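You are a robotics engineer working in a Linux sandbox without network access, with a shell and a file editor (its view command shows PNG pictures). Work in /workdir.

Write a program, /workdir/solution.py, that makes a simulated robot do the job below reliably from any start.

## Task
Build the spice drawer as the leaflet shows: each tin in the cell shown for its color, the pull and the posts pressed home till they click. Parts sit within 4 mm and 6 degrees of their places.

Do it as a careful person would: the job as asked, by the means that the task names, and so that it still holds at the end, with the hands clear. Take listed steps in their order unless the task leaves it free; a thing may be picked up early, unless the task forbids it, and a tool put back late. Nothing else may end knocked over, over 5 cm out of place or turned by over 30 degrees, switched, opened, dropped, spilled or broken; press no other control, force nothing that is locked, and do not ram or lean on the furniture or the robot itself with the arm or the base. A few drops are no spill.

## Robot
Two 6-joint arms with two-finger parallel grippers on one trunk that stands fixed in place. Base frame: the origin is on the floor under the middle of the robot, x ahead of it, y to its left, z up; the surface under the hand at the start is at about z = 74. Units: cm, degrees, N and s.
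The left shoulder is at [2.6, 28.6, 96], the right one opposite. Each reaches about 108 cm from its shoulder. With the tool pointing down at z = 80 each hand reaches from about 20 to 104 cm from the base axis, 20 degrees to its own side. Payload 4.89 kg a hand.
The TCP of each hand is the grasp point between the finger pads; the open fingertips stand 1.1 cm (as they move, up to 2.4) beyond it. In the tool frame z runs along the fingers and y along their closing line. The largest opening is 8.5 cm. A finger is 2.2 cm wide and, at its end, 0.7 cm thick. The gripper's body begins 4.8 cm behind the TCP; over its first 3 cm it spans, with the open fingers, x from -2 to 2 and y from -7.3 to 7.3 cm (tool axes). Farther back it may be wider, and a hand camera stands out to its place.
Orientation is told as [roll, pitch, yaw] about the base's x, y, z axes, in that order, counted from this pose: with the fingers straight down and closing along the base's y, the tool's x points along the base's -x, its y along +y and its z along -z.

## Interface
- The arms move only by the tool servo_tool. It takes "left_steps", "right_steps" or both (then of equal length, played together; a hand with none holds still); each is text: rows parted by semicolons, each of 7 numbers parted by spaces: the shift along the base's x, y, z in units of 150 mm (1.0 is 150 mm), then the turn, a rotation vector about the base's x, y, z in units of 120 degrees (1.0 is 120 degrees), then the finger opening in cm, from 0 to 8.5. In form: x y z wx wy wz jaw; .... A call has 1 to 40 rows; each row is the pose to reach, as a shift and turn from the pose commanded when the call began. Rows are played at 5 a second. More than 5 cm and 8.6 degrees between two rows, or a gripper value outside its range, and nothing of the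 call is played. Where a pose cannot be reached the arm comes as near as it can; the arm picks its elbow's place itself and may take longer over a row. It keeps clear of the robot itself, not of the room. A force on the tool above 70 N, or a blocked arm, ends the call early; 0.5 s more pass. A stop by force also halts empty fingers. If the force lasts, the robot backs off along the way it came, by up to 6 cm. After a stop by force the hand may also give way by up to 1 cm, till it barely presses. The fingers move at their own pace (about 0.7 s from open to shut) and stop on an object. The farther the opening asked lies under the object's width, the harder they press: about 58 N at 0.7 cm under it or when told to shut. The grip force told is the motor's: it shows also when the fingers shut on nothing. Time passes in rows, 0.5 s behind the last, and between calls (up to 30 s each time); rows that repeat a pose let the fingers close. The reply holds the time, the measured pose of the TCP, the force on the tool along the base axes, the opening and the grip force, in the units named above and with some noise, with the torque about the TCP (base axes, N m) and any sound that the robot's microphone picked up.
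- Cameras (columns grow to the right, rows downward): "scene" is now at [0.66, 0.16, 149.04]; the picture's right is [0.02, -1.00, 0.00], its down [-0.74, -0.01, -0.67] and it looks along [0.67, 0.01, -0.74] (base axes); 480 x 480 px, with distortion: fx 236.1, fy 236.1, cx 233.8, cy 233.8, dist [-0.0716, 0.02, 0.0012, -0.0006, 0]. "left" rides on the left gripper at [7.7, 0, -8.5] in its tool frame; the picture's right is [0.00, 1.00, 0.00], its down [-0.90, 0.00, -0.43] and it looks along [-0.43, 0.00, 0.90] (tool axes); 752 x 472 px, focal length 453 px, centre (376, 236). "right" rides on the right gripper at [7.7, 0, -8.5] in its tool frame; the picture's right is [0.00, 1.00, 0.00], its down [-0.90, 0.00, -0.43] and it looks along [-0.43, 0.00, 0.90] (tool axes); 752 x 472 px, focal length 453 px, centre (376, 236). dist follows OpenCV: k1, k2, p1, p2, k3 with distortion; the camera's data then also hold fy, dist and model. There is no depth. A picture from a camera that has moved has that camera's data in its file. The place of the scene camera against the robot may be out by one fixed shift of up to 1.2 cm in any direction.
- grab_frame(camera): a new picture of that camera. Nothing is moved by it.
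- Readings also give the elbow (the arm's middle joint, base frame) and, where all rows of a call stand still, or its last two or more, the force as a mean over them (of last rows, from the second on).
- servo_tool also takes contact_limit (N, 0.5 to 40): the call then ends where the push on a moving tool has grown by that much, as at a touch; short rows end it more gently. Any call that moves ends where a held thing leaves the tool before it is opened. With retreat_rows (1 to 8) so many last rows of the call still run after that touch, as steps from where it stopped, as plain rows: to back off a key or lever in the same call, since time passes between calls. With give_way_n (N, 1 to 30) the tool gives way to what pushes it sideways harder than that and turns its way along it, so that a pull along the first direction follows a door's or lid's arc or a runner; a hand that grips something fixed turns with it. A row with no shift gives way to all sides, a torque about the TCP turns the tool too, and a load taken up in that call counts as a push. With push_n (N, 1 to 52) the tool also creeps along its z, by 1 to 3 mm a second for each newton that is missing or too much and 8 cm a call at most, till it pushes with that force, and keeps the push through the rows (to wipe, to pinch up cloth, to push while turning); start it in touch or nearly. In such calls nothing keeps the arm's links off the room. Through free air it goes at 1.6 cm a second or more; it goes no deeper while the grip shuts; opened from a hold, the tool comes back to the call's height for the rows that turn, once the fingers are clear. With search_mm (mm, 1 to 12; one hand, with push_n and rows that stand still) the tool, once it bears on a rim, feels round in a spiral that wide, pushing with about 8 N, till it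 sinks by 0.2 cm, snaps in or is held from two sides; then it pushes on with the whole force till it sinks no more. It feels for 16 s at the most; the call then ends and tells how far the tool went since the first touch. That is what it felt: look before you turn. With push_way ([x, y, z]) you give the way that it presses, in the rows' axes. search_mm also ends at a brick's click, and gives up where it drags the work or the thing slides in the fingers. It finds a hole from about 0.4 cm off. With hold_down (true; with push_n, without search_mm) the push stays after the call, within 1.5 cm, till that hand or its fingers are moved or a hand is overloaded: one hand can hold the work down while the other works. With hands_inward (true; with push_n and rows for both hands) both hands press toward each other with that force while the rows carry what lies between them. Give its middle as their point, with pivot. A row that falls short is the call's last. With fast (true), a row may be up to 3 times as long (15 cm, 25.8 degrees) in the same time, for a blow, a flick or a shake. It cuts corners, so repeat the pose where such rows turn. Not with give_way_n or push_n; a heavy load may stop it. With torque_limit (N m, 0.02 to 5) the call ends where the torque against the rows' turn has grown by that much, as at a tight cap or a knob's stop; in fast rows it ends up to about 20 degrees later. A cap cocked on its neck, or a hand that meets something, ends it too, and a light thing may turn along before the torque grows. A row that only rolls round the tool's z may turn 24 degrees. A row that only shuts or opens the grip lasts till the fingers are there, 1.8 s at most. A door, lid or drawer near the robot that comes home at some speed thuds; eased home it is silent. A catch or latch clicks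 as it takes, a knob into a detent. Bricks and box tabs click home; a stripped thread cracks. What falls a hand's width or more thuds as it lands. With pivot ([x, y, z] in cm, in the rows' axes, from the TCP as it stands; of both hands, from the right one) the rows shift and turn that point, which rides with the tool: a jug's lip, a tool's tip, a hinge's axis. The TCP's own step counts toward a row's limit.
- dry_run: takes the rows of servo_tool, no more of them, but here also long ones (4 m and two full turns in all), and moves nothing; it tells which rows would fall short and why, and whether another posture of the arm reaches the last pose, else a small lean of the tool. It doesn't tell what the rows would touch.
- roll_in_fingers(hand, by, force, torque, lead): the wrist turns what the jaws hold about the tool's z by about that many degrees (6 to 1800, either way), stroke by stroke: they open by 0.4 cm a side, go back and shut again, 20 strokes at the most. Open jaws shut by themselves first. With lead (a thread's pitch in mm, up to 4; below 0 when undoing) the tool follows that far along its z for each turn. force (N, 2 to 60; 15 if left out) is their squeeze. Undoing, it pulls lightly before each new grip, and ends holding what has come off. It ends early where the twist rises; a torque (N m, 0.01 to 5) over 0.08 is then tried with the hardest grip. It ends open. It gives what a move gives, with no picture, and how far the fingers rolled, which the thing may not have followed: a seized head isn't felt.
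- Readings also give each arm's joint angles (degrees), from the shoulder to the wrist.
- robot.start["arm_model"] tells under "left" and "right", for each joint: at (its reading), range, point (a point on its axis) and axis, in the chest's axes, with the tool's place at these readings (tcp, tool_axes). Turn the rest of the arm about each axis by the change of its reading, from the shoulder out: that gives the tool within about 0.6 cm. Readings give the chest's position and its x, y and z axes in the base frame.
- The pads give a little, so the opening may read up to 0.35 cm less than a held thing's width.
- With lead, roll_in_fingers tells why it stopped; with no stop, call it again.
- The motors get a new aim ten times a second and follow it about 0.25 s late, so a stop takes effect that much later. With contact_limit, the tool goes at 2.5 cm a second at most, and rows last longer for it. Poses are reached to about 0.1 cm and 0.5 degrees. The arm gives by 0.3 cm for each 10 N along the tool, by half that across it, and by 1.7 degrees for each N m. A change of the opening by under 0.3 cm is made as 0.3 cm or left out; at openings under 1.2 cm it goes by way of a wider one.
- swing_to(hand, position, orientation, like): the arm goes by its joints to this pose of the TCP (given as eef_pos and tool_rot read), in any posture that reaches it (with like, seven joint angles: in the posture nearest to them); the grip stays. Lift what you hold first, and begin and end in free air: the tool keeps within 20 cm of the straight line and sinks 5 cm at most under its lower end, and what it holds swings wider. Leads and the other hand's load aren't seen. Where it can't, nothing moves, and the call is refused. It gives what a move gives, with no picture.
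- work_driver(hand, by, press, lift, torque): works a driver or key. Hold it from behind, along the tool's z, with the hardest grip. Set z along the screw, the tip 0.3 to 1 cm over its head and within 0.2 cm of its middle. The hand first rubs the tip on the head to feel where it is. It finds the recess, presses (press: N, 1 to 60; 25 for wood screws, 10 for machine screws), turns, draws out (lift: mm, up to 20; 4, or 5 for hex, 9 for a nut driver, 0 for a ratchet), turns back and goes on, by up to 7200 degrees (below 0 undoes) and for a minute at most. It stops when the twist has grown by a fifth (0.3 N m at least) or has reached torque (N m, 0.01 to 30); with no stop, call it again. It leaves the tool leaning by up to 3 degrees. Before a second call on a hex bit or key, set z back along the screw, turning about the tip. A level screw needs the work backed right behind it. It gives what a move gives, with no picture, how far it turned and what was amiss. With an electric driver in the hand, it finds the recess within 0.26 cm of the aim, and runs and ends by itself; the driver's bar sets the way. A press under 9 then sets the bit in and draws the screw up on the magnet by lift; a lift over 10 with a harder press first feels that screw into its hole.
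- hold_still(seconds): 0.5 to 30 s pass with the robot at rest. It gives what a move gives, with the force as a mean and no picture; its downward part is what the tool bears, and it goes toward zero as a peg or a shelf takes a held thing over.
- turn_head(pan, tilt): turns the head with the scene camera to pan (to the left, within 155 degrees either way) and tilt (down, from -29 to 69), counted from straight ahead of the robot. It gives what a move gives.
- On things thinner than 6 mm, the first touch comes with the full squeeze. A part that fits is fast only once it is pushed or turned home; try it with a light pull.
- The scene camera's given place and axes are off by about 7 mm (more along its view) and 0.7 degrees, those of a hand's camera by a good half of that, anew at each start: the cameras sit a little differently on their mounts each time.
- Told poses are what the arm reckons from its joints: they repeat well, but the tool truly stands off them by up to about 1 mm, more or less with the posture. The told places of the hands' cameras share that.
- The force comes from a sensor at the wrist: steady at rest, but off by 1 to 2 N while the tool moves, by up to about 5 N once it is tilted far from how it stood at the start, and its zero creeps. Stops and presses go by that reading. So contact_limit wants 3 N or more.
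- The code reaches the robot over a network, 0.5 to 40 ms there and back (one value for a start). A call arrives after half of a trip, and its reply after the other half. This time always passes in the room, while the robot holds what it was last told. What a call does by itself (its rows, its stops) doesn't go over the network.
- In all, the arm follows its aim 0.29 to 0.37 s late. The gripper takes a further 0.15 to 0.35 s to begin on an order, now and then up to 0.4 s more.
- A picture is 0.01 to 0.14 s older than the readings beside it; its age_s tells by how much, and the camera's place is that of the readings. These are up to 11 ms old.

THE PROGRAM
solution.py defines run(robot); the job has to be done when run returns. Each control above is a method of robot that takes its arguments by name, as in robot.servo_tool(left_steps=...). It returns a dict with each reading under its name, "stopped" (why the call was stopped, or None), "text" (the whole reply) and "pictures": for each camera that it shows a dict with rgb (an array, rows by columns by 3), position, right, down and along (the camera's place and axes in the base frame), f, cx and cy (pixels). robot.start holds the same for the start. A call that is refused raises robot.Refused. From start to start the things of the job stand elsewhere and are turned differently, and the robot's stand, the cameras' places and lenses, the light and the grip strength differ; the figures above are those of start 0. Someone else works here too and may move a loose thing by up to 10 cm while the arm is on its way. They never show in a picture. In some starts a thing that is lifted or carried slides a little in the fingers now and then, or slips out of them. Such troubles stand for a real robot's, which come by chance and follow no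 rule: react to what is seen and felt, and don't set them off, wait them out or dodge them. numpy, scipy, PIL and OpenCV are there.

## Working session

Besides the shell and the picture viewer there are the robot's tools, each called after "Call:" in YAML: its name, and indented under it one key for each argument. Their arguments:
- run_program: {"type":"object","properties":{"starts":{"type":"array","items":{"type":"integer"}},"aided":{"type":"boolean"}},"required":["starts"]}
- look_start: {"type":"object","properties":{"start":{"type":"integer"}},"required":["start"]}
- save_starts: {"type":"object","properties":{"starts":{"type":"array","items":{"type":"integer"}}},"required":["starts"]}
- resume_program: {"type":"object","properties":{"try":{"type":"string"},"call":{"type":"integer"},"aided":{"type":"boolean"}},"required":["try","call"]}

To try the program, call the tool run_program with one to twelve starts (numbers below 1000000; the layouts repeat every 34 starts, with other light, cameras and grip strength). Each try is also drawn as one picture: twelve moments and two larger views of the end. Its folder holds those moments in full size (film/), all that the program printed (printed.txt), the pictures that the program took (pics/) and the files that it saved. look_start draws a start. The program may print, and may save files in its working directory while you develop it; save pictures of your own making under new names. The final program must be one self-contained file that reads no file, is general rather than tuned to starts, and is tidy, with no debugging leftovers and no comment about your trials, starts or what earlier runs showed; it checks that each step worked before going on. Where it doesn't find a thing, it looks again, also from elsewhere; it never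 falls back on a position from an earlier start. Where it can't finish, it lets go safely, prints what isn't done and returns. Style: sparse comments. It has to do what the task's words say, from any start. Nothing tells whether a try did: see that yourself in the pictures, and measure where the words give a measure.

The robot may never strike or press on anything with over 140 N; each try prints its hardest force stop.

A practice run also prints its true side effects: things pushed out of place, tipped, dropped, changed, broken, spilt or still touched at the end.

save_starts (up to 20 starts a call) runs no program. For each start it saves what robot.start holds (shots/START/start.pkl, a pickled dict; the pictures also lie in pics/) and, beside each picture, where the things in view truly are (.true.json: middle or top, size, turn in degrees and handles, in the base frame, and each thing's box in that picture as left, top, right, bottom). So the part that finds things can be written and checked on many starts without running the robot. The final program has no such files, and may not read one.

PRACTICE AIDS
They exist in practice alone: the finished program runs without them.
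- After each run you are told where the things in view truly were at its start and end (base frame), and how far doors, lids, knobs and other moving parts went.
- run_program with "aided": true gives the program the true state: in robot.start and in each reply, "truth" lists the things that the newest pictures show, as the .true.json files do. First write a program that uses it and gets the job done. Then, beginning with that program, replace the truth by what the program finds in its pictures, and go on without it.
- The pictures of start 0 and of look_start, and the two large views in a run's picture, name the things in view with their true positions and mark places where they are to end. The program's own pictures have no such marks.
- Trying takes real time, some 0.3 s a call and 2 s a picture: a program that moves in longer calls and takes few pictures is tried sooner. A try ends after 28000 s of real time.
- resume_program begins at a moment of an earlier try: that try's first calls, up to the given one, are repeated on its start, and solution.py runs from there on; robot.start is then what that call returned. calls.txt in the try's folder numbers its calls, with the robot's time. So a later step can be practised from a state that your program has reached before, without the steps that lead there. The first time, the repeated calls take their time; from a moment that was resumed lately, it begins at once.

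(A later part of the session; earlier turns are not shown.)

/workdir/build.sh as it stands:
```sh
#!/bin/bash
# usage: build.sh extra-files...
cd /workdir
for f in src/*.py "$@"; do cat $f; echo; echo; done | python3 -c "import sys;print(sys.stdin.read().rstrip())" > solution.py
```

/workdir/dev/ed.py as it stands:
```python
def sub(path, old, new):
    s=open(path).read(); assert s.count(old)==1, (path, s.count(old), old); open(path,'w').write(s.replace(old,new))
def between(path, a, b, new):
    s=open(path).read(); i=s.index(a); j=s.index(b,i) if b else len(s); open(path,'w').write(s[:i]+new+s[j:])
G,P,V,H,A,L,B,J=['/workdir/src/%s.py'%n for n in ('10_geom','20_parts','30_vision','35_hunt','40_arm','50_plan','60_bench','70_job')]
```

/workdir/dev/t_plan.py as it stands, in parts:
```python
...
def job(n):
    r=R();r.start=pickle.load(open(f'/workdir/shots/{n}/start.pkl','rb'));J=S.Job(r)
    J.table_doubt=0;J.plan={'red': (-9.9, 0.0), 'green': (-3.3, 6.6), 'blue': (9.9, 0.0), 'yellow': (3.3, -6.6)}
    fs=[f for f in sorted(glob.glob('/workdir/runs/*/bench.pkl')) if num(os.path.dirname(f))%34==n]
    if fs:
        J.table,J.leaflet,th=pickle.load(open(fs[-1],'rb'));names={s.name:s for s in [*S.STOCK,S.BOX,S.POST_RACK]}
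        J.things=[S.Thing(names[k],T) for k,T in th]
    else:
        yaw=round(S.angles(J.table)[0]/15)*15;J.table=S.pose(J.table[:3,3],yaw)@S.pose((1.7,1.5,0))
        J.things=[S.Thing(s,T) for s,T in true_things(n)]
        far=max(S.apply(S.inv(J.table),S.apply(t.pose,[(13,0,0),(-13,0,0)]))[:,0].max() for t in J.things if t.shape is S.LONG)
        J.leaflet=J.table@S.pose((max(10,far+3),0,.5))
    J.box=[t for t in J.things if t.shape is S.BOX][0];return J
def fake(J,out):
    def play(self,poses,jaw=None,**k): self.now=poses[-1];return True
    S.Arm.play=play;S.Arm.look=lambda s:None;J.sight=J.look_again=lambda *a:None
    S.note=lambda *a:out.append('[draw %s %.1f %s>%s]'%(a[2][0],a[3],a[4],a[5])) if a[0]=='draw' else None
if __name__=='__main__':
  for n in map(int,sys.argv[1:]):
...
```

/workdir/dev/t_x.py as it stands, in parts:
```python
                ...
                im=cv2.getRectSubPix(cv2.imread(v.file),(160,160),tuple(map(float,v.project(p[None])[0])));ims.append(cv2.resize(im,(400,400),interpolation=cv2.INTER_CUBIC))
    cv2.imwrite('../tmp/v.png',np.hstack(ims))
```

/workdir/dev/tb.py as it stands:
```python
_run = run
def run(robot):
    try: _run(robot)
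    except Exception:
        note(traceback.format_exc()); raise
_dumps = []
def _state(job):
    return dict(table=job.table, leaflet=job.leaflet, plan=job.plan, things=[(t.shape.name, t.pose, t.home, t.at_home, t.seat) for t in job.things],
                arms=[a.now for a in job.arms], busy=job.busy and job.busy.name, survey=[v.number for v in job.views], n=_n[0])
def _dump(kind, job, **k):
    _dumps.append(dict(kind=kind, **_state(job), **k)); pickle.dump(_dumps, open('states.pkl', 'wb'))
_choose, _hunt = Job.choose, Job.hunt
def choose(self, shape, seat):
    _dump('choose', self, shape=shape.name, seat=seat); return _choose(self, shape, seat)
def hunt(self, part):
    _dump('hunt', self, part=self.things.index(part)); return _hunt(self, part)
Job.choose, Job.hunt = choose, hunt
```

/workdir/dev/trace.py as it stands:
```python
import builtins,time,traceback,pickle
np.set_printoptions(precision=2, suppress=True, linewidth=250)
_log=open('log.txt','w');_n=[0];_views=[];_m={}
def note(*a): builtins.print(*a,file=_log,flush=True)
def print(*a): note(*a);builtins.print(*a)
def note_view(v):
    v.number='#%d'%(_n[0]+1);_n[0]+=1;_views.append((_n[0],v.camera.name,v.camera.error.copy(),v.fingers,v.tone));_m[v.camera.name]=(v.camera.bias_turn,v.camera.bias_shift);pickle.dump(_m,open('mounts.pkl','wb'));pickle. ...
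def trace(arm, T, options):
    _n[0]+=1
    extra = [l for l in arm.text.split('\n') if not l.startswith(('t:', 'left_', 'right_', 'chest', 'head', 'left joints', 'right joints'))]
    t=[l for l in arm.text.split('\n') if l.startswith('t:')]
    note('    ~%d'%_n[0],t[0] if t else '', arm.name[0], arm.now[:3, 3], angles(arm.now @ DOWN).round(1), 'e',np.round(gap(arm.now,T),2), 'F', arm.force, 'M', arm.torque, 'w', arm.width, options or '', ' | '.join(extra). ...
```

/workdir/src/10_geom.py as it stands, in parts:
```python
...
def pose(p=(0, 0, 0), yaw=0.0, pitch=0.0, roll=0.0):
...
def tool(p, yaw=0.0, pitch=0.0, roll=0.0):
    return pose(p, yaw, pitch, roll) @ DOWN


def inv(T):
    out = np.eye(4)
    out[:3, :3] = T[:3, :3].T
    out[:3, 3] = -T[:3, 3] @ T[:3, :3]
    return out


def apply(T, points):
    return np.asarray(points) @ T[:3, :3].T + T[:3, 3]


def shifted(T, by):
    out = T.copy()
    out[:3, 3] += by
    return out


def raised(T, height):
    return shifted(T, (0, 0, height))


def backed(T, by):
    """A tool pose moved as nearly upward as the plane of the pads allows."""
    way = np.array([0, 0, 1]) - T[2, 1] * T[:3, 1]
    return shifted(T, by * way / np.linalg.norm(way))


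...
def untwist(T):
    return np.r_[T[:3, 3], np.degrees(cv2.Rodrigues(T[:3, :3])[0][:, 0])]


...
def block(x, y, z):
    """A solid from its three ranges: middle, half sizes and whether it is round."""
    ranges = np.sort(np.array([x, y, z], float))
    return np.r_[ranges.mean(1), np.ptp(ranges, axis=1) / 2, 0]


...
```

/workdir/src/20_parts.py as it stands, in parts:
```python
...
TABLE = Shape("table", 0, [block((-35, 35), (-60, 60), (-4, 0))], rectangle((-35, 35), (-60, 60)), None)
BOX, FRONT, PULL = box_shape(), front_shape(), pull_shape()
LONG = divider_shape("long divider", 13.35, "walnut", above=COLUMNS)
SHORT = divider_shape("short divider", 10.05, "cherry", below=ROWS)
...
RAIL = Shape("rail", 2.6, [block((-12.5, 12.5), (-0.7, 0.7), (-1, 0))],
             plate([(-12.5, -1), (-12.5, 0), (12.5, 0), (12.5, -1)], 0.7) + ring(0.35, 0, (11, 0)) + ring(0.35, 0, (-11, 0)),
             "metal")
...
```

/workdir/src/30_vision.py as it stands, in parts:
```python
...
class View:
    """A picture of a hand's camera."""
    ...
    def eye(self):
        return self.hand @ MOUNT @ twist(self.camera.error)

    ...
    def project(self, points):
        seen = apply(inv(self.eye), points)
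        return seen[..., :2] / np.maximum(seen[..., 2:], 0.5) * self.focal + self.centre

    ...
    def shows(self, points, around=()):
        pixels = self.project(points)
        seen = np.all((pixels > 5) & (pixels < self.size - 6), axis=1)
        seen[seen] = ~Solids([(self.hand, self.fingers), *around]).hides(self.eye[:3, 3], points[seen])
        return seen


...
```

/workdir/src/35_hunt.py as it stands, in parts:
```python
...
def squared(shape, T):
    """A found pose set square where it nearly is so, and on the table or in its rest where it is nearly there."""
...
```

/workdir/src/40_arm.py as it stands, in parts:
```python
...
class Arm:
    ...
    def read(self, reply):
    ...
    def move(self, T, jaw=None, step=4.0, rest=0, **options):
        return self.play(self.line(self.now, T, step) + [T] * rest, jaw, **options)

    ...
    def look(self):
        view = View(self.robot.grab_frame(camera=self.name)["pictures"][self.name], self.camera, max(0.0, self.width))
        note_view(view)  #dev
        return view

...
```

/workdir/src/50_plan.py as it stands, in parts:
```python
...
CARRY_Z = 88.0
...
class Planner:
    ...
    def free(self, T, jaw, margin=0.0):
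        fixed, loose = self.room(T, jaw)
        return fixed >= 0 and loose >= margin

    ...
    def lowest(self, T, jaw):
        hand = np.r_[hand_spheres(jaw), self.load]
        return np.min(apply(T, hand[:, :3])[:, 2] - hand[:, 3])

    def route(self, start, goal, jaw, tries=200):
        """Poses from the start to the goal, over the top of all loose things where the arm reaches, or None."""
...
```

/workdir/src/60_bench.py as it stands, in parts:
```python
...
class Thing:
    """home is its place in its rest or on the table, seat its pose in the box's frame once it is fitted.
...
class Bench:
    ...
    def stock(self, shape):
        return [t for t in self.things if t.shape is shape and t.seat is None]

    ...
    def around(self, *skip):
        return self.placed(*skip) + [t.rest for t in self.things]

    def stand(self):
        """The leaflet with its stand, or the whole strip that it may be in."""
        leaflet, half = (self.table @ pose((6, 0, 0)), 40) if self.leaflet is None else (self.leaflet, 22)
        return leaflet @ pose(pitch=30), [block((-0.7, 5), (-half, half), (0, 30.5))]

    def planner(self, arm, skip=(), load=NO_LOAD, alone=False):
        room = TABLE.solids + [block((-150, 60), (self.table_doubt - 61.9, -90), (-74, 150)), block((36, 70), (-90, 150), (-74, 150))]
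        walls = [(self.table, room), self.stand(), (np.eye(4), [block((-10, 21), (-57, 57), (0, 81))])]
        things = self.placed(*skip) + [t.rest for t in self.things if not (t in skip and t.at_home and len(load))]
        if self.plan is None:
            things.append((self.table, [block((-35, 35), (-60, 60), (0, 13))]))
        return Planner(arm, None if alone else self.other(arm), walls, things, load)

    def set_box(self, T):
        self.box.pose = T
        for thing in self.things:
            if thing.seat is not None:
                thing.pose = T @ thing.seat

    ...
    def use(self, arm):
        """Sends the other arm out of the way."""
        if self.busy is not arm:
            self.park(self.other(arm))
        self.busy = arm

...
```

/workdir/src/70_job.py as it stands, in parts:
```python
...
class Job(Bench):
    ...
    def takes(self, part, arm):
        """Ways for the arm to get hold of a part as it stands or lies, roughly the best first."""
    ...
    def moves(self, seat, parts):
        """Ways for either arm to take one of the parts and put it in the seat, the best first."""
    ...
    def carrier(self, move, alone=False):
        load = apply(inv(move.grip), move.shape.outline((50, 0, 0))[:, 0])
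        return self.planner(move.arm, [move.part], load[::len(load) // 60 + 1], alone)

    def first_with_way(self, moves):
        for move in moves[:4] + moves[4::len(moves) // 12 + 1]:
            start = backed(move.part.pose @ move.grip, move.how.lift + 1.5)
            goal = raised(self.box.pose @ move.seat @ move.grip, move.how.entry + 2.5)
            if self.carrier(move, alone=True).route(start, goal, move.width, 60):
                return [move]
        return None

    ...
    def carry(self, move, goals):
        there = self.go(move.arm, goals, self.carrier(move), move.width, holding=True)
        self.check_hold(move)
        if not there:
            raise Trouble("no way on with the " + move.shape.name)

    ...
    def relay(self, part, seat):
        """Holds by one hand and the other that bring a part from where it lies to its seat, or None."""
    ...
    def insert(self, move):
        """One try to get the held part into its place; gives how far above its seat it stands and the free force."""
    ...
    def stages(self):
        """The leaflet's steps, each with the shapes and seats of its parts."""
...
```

View /workdir/tmp/v.png

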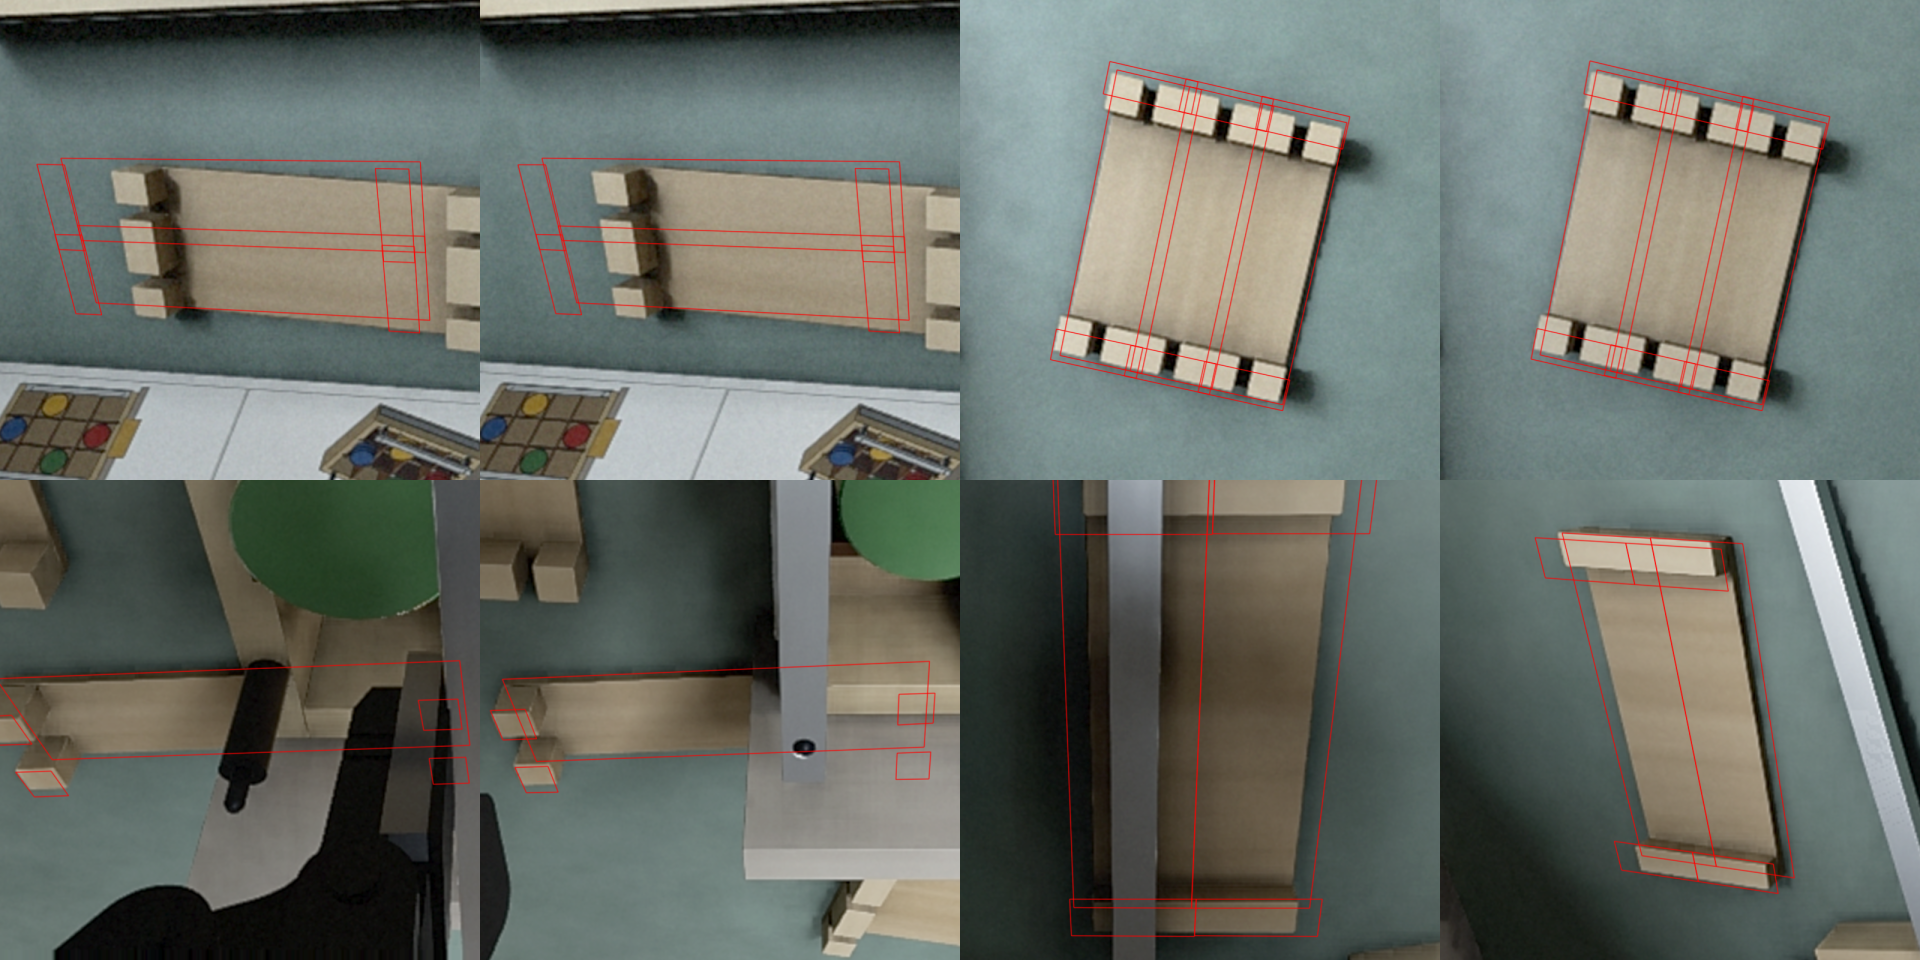

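```bash
cd /workdir/dev; python3 - <<'E'
s=open('data.py').read()
s=s.replace("v=S.View(pic(f),cam,8.5);v.fingers=fingers;v.file=f;v.number='#%d'%n;out[n]=v","j=json.load(open(f[:-4]+'.json'));j['rgb']=np.zeros((4,4,3));v=Lazy(j,cam,8.5);del v.image;v.size=np.array([752,472]);v.fingers=fingers;v.file=f;v.number='#%d'%n;out[n]=v")
s=s.replace("def runviews(d):","""class Lazy(S.View):
    def __getattr__(s,k):
        if k!='image': raise AttributeError(k)
        s.image=cv2.GaussianBlur(cv2.imread(s.file)[...,::-1].astype(np.float32),(0,0),0.8);return s.image
def runviews(d):""")
open('data.py','w').write(s)
E
python3 - <<'E'
from data import *
def rest(x,y,top,combs):
    return [S.block((-x,x),(-y,y),(-top,.6-top))]+[S.block((s*(x-1.8),s*x),c,(-top,h-top)) for s in (1,-1) for c,h in combs]
R=rest(9.8,2.2,6,[((-2.2,2.2),2.4)]);name='long divider';ims=[]
for run,lo,hi in (('019_start8',0,45),('019_start8',55,80),('019_start8',140,180),('019_start0',0,45),('019_start0',200,900),('019_start3',0,45),('019_start2',0,45),('019_start17',0,45)):
    d='/workdir/runs/'+run;V=runviews(d);table,leaf,th=pickle.load(open(d+'/bench.pkl','rb'))
    Ts=[T for k,T in th if k==name];c=np.mean([T[:3,3] for T in Ts],0);c[2]=75
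    P=np.concatenate([S.apply(T,[(x,0,-3) for x in (-10,10)]) for T in Ts]);P[:,2]=75
    vs=[v for k,v in V.items() if lo<k<hi and v.shows(P).all()]
    for v in sorted(vs,key=lambda v:np.linalg.norm(v.eye[:3,3]-c))[:1]:
        im=cv2.resize(cv2.imread(v.file),None,fx=3,fy=3,interpolation=cv2.INTER_CUBIC);im=(255*(im/255.)**.7).astype(np.uint8)
        for T in Ts:
            for b in R:
                q=S.apply(T,b[:3]+b[3:6]*np.array([(1,1,1),(1,-1,1),(-1,-1,1),(-1,1,1)]));cv2.polylines(im,[np.round((v.project(q)+.5)*3-.5).astype(np.int32)],True,(0,0,255),1,cv2.LINE_AA)
        ims.append(cv2.resize(cv2.getRectSubPix(im,(1000,1000),tuple(map(float,v.project(c[None])[0]*3))),(360,360),interpolation=cv2.INTER_AREA));cv2.putText(ims[-1],run[4:]+v.number,(5,20),0,.6,(0,255,255),2)
while len(ims)%4: ims.append(ims[0]*0)
cv2.imwrite('../tmp/v.png',np.vstack([np.hstack(ims[i:i+4]) for i in range(0,len(ims),4)]))
E
```

```text
(no output)
```

View /workdir/tmp/v.png

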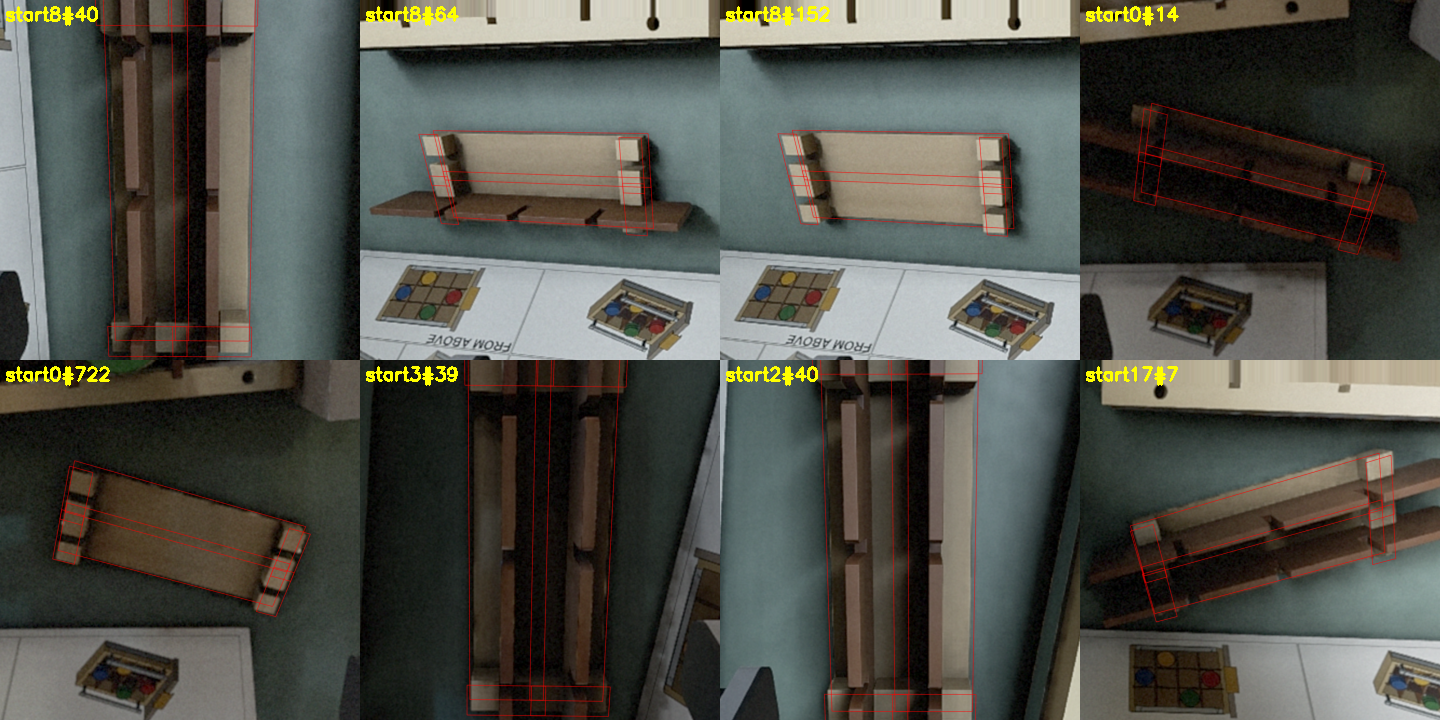

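```bash
cd /workdir; python3 - <<'E'
import sys;sys.path.insert(0,'dev')
from ed import *
between(P,'# The rests that the parts','def on_sheet','''
def rest_shape(shape, x, y, height):
    """The rest that a part stands in, in the part's frame: a thin base with a comb across each end."""
    floor = -shape.top
    return [block((-x, x), (-y, y), (floor, floor + 0.6))] + [block((s * (x - 1.9), s * x), (-y, y), (floor, floor + height))
                                                              for s in (1, -1)]


RESTS = {LONG: rest_shape(LONG, 9.7, 2.2, 2.4), SHORT: rest_shape(SHORT, 7.5, 2.2, 2.4),
         FRONT: rest_shape(FRONT, 10, 2.9, 2.6), RAIL: rest_shape(RAIL, 7.7, 2.0, 2.0)}


''')
E
cat > dev/falls.py <<'E'
# own rough drop model: where might a part that leaves the fingers during the carry end up
from t_plan import *
import mujoco
from scipy.spatial.transform import Rotation as Ro
NAMES={s.name:s for s in [*S.STOCK,S.BOX,S.POST_RACK]}
def q(T): return '%f %f %f %f'%tuple(Ro.from_matrix(T[:3,:3]).as_quat()[[3,0,1,2]])
def geoms(solids,extra=''):
    return ''.join('<geom type="%s" pos="%f %f %f" size="%s" %s/>'%('cylinder' if s[6] else 'box',*s[:3]/100,' '.join(map(str,(s[[3,5]] if s[6] else s[3:6])/100)),extra) for s in solids)
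def body(T,solids,free=False): return '<body pos="%f %f %f" quat="%s">%s%s</body>'%(*T[:3,3]/100,q(T),'<freejoint/>'*free,geoms(solids))
def fall(J,part,T,v,w,t=3.0):
    tab=S.raised(J.table,74-J.table[2,3])
    fixed=J.around(part)+[J.stand(),(tab,S.TABLE.solids+[S.block((-150,60),(-61.9,-90),(-74,50)),S.block((36,70),(-90,150),(-74,50))])]
    xml='<mujoco><option timestep="0.001" cone="elliptic"/><default><geom condim="6" friction="0.5 0.003 0.00005" solref="0.004 0.7" density="700"/></default><worldbody>'+body(T,part.shape.solids,True)+''.join(body(*f) for f in fixed if len(f[1]))+'</worldbody></mujoco>'
    m=mujoco.MjModel.from_xml_string(xml);d=mujoco.MjData(m);d.qvel[:3]=v/100;d.qvel[3:]=T[:3,:3].T@w
    mujoco.mj_step(m,d,int(t*1000));out=S.pose(d.qpos[:3]*100);out[:3,:3]=Ro.from_quat(d.qpos[[4,5,6,3]]).as_matrix();return out
def state(J): return dict(table=J.table,leaflet=J.leaflet,plan=J.plan,things=[(t.shape.name,t.pose,t.home,t.at_home,t.seat) for t in J.things])
def restore(st,n=0):
    r=R();r.start=START;J=S.Job.__new__(S.Job);J.__dict__.update(BASE.__dict__);J.table,J.leaflet,J.plan=st['table'],st['leaflet'],st['plan'];J.things=[]
    for k,T,H,home,seat in st['things']:
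        t=S.Thing(NAMES[k],H);t.pose=H if home else T;t.seat=seat;J.things.append(t)
    J.box=[t for t in J.things if t.shape is S.BOX][0];J.drawn=dict.fromkeys(S.STOCK,np.eye(4));return J
START=pickle.load(open('/workdir/shots/0/start.pkl','rb'));BASE=job(0)
if __name__=='__main__':
  out=[]
  for n in map(int,sys.argv[2:]):
    J=job(n);fake(J,[]);rng=np.random.default_rng(n)
    for sh,seat in sum(J.stages(),[]):
        if not J.stock(sh): continue
        try: m=J.choose(sh,seat)[0]
        except S.Trouble: J.stock(sh)[0].seat=seat;J.set_box(J.box.pose);continue
        a=S.backed(m.part.pose@m.grip,m.how.lift+1.5);pl=J.carrier(m,True)
        goal=next(J.peeks(m,pl),None) if hasattr(J,'peeks') else None
        path=pl.route(a,goal,m.width) if goal is not None else None
        for k in range(2 if path and sh is not S.FRONT else 0):
            i=rng.integers(min(2,len(path)-1),min(len(path),11));A,B=([a]+path)[i]@S.inv(m.grip),path[i]@S.inv(m.grip)
            T=fall(J,m.part,S.raised(B,-1.5),(B-A)[:3,3]*5,np.radians(S.untwist(B@S.inv(A))[3:])*5+rng.normal(0,.5,3))
            st=state(J);st.update(n=n,part=J.things.index(m.part),seat=seat,T=T,at=B);out.append(st)
        m.part.seat=m.seat;J.use(m.arm);J.set_box(J.box.pose)
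    pickle.dump(out,open('../tmp/falls%s.pkl'%sys.argv[1],'wb'))
E
python3 - <<'E'
import sys;sys.path.insert(0,'/workdir/dev')
from ed import *
between(J,'    def find_box(self','        view = arm.look()\n        held = [(self','''    def peeks(self, move, planner):
        """Tool poses near the seat from which the camera sees much of the box."""
        above = raised(self.box.pose @ move.seat @ move.grip, move.how.entry + 2.5)
        inward = np.r_[self.box.pose[:2, 3] - above[:2, 3], 0]
        inward *= min(0.7, 8 / max(np.linalg.norm(inward), 1))
        up = np.array([0, 0, max(2, CARRY_Z - planner.lowest(above, move.width))])
        poses = (shifted(above, a * inward + b * up) for a, b in ((1, 1), (0.5, 1), (0, 1), (1, 0.5), (0, 0.5), (0, 0)))
        return (T for T in poses if planner.free(T, move.width, 0.3))

    def find_box(self, move):
        arm = move.arm
        self.carry(move, self.peeks(move, self.carrier(move)))
''')
E
./build.sh dev/trace.py dev/tb.py; cd dev; time python3 falls.py a 0; python3 - <<'E'
from falls import *
for st in pickle.load(open('../tmp/fallsa.pkl','rb')):
    sh=NAMES[st['things'][st['part']][0]];print(sh.name,st['at'][:3,3].round(0),S.apply(st['T'],sh.middle).round(1),st['T'][2,:3].round(2))
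E
```

```text
long divider [69.  3. 93.] [63.4  0.7 78.1] [-0.22 -0.98  0.  ]
long divider [75.  8. 95.] [70.   5.4 78.2] [ 0.23 -0.97 -0.01]
long divider [72.  6. 96.] [74.2  4.  78.4] [0.21 0.97 0.14]
long divider [72.  4. 98.] [73.1  2.6 77.6] [ 0. -0.  1.]
short divider [73. 22. 97.] [72.3 21.2 77.8] [-0.14  0.8  -0.59]
short divider [73. 22. 97.] [71.2 18.  80.8] [-0.44 -0.21  0.88]
short divider [72. 39. 94.] [71.3 37.4 78.5] [-0.   -0.7   0.72]
short divider [72. 39. 97.] [72.9 42.2 76.7] [ 0.  1. -0.]
short divider [72. 27. 97.] [71.5 20.4 77.7] [-0.17  0.73 -0.67]
short divider [73. 14. 97.] [72.8  7.5 80.6] [-0. -1. -0.]
pull [87. 27. 90.] [85.  25.2 74.9] [0. 0. 1.]
pull [88. 28. 90.] [86.9 27.  74.9] [0. 0. 1.]
blue tin [71. -4. 96.] [68.5  3.6 83.1] [ 0.23 -0.97 -0.13]
blue tin [71. -8. 96.] [70.7 -7.9 82.1] [0.13 0.68 0.72]
yellow tin [ 63. -15.  96.] [ 75.3 -23.2  76.8] [ 0.55 -0.84 -0.  ]
yellow tin [67. -3. 96.] [75.8  0.2 82.1] [-0.65  0.3  -0.7 ]
green tin [72.  4. 96.] [68.8 12.1 82. ] [ 0.   -0.83 -0.56]
green tin [82. -3. 96.] [ 86.8 -13.7  76.8] [ 0.1 -1.  -0. ]
red tin [70. -7. 96.] [70.   0.2 82.3] [ 0.17 -0.9   0.41]
red tin [70. -7. 96.] [70.2  0.3 83.1] [-0.4  -0.91 -0.  ]
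post [ 76. -16.  94.] [ 70.  -12.9  74.7] [-0.08 -1.    0.  ]
post [ 74. -12.  94.] [ 74.5 -16.7  74.7] [-0.96 -0.28  0.  ]
post [ 84. -27.  94.] [ 92.2 -28.2  74.7] [ 1.    0.09 -0.  ]
post [ 76. -17.  94.] [ 68.3 -21.4  74.7] [-0.44 -0.9  -0.  ]
post [77.  1. 94.] [68.8  6.4 75.6] [-0.18  0.98 -0.  ]
post [77.  1. 94.] [76.7 -1.7 75.6] [-0.09  1.    0.  ]
post [ 84. -18.  94.] [ 88.7 -19.9  75.6] [-0.89  0.1  -0.44]
post [75. -2. 94.] [75.5 -0.  76. ] [ 0.83 -0.51  0.21]
rail [ 77. -30.  90.] [ 75.5 -26.6  76.1] [-0.12 -0.07  0.99]
rail [ 74. -21.  90.] [ 73.2 -18.1  79.2] [ 0.18 -0.15  0.97]
rail [ 78. -40.  89.] [ 78.4 -37.3  76.5] [-0.  0.  1.]
rail [ 77. -16.  90.] [ 78.5 -15.2  74.5] [0. 0. 1.]
real	0m11.350s
user	0m11.089s
sys	0m0.082s
```

```bash
cd /workdir/dev; cat > t_falls.py <<'E'
from falls import *
def where(J,part):
    sh=part.shape;m=S.apply(part.pose,sh.middle);b=S.apply(S.inv(J.box.pose),m)
    if m[2]<73: return 'floor'
    return ('cell' if b[2]<-2.5 else 'onbox') if abs(b[0])<14.5 and abs(b[1])<11.2 else 'table'
def load_falls(): return pickle.load(open('../tmp/fallsa.pkl','rb'))
def setup(st):
    J=restore(st);fake(J,[]);part=J.things[st['part']];part.pose=S.squared(part.shape,st['T']);J.busy=None
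    for a in J.arms: a.now=S.tool((40,a.side*42,106))
    return J,part
if __name__=='__main__':
    F=load_falls();want=sys.argv[1].split(',');step,first=int(sys.argv[2]),int(sys.argv[3])
    for i in range(first,len(F),step):
        st=F[i];name=st['things'][st['part']][0]
        if want!=['all'] and not any(w in name for w in want): continue
        J,part=setup(st);w=where(J,part);t=time.time();seat=st['seat']
        if w=='floor': print(i,name.split()[-1 if 'tin' in name else 0],w,'NONE');continue
        if 'divider' in name or 'post' in name:
            for o in J.stock(part.shape):
                if o is not part and 'divider' in name: o.pose=S.raised(o.home,-50)
        if 'tin' in name:
            for o in J.things:
                if 'tin' in o.shape.name and o is not part and o.seat is None and w=='table': o.pose=S.raised(o.home,-50)
        plan=J.first_with_way(J.moves(seat,[part])) or J.relay(part,seat)
        res=''.join(m.arm.name[0] for m in plan) if plan else 'NONE' if not any(True for a in J.arms for _ in J.takes(part,a)) else 'NORELAY'
        print(i,name.split()[-1 if 'tin' in name else 0],w,res,st['n'],S.apply(part.pose,part.shape.middle).round(1),part.pose[2,:3].round(2),'%.0fs'%(time.time()-t),flush=True)
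E
(python3 falls.py a $(seq 0 33) && python3 t_falls.py all 2 0 > ../tmp/f0.txt) > ../tmp/falls.log 2>&1 &
```

```text
(no output)
```

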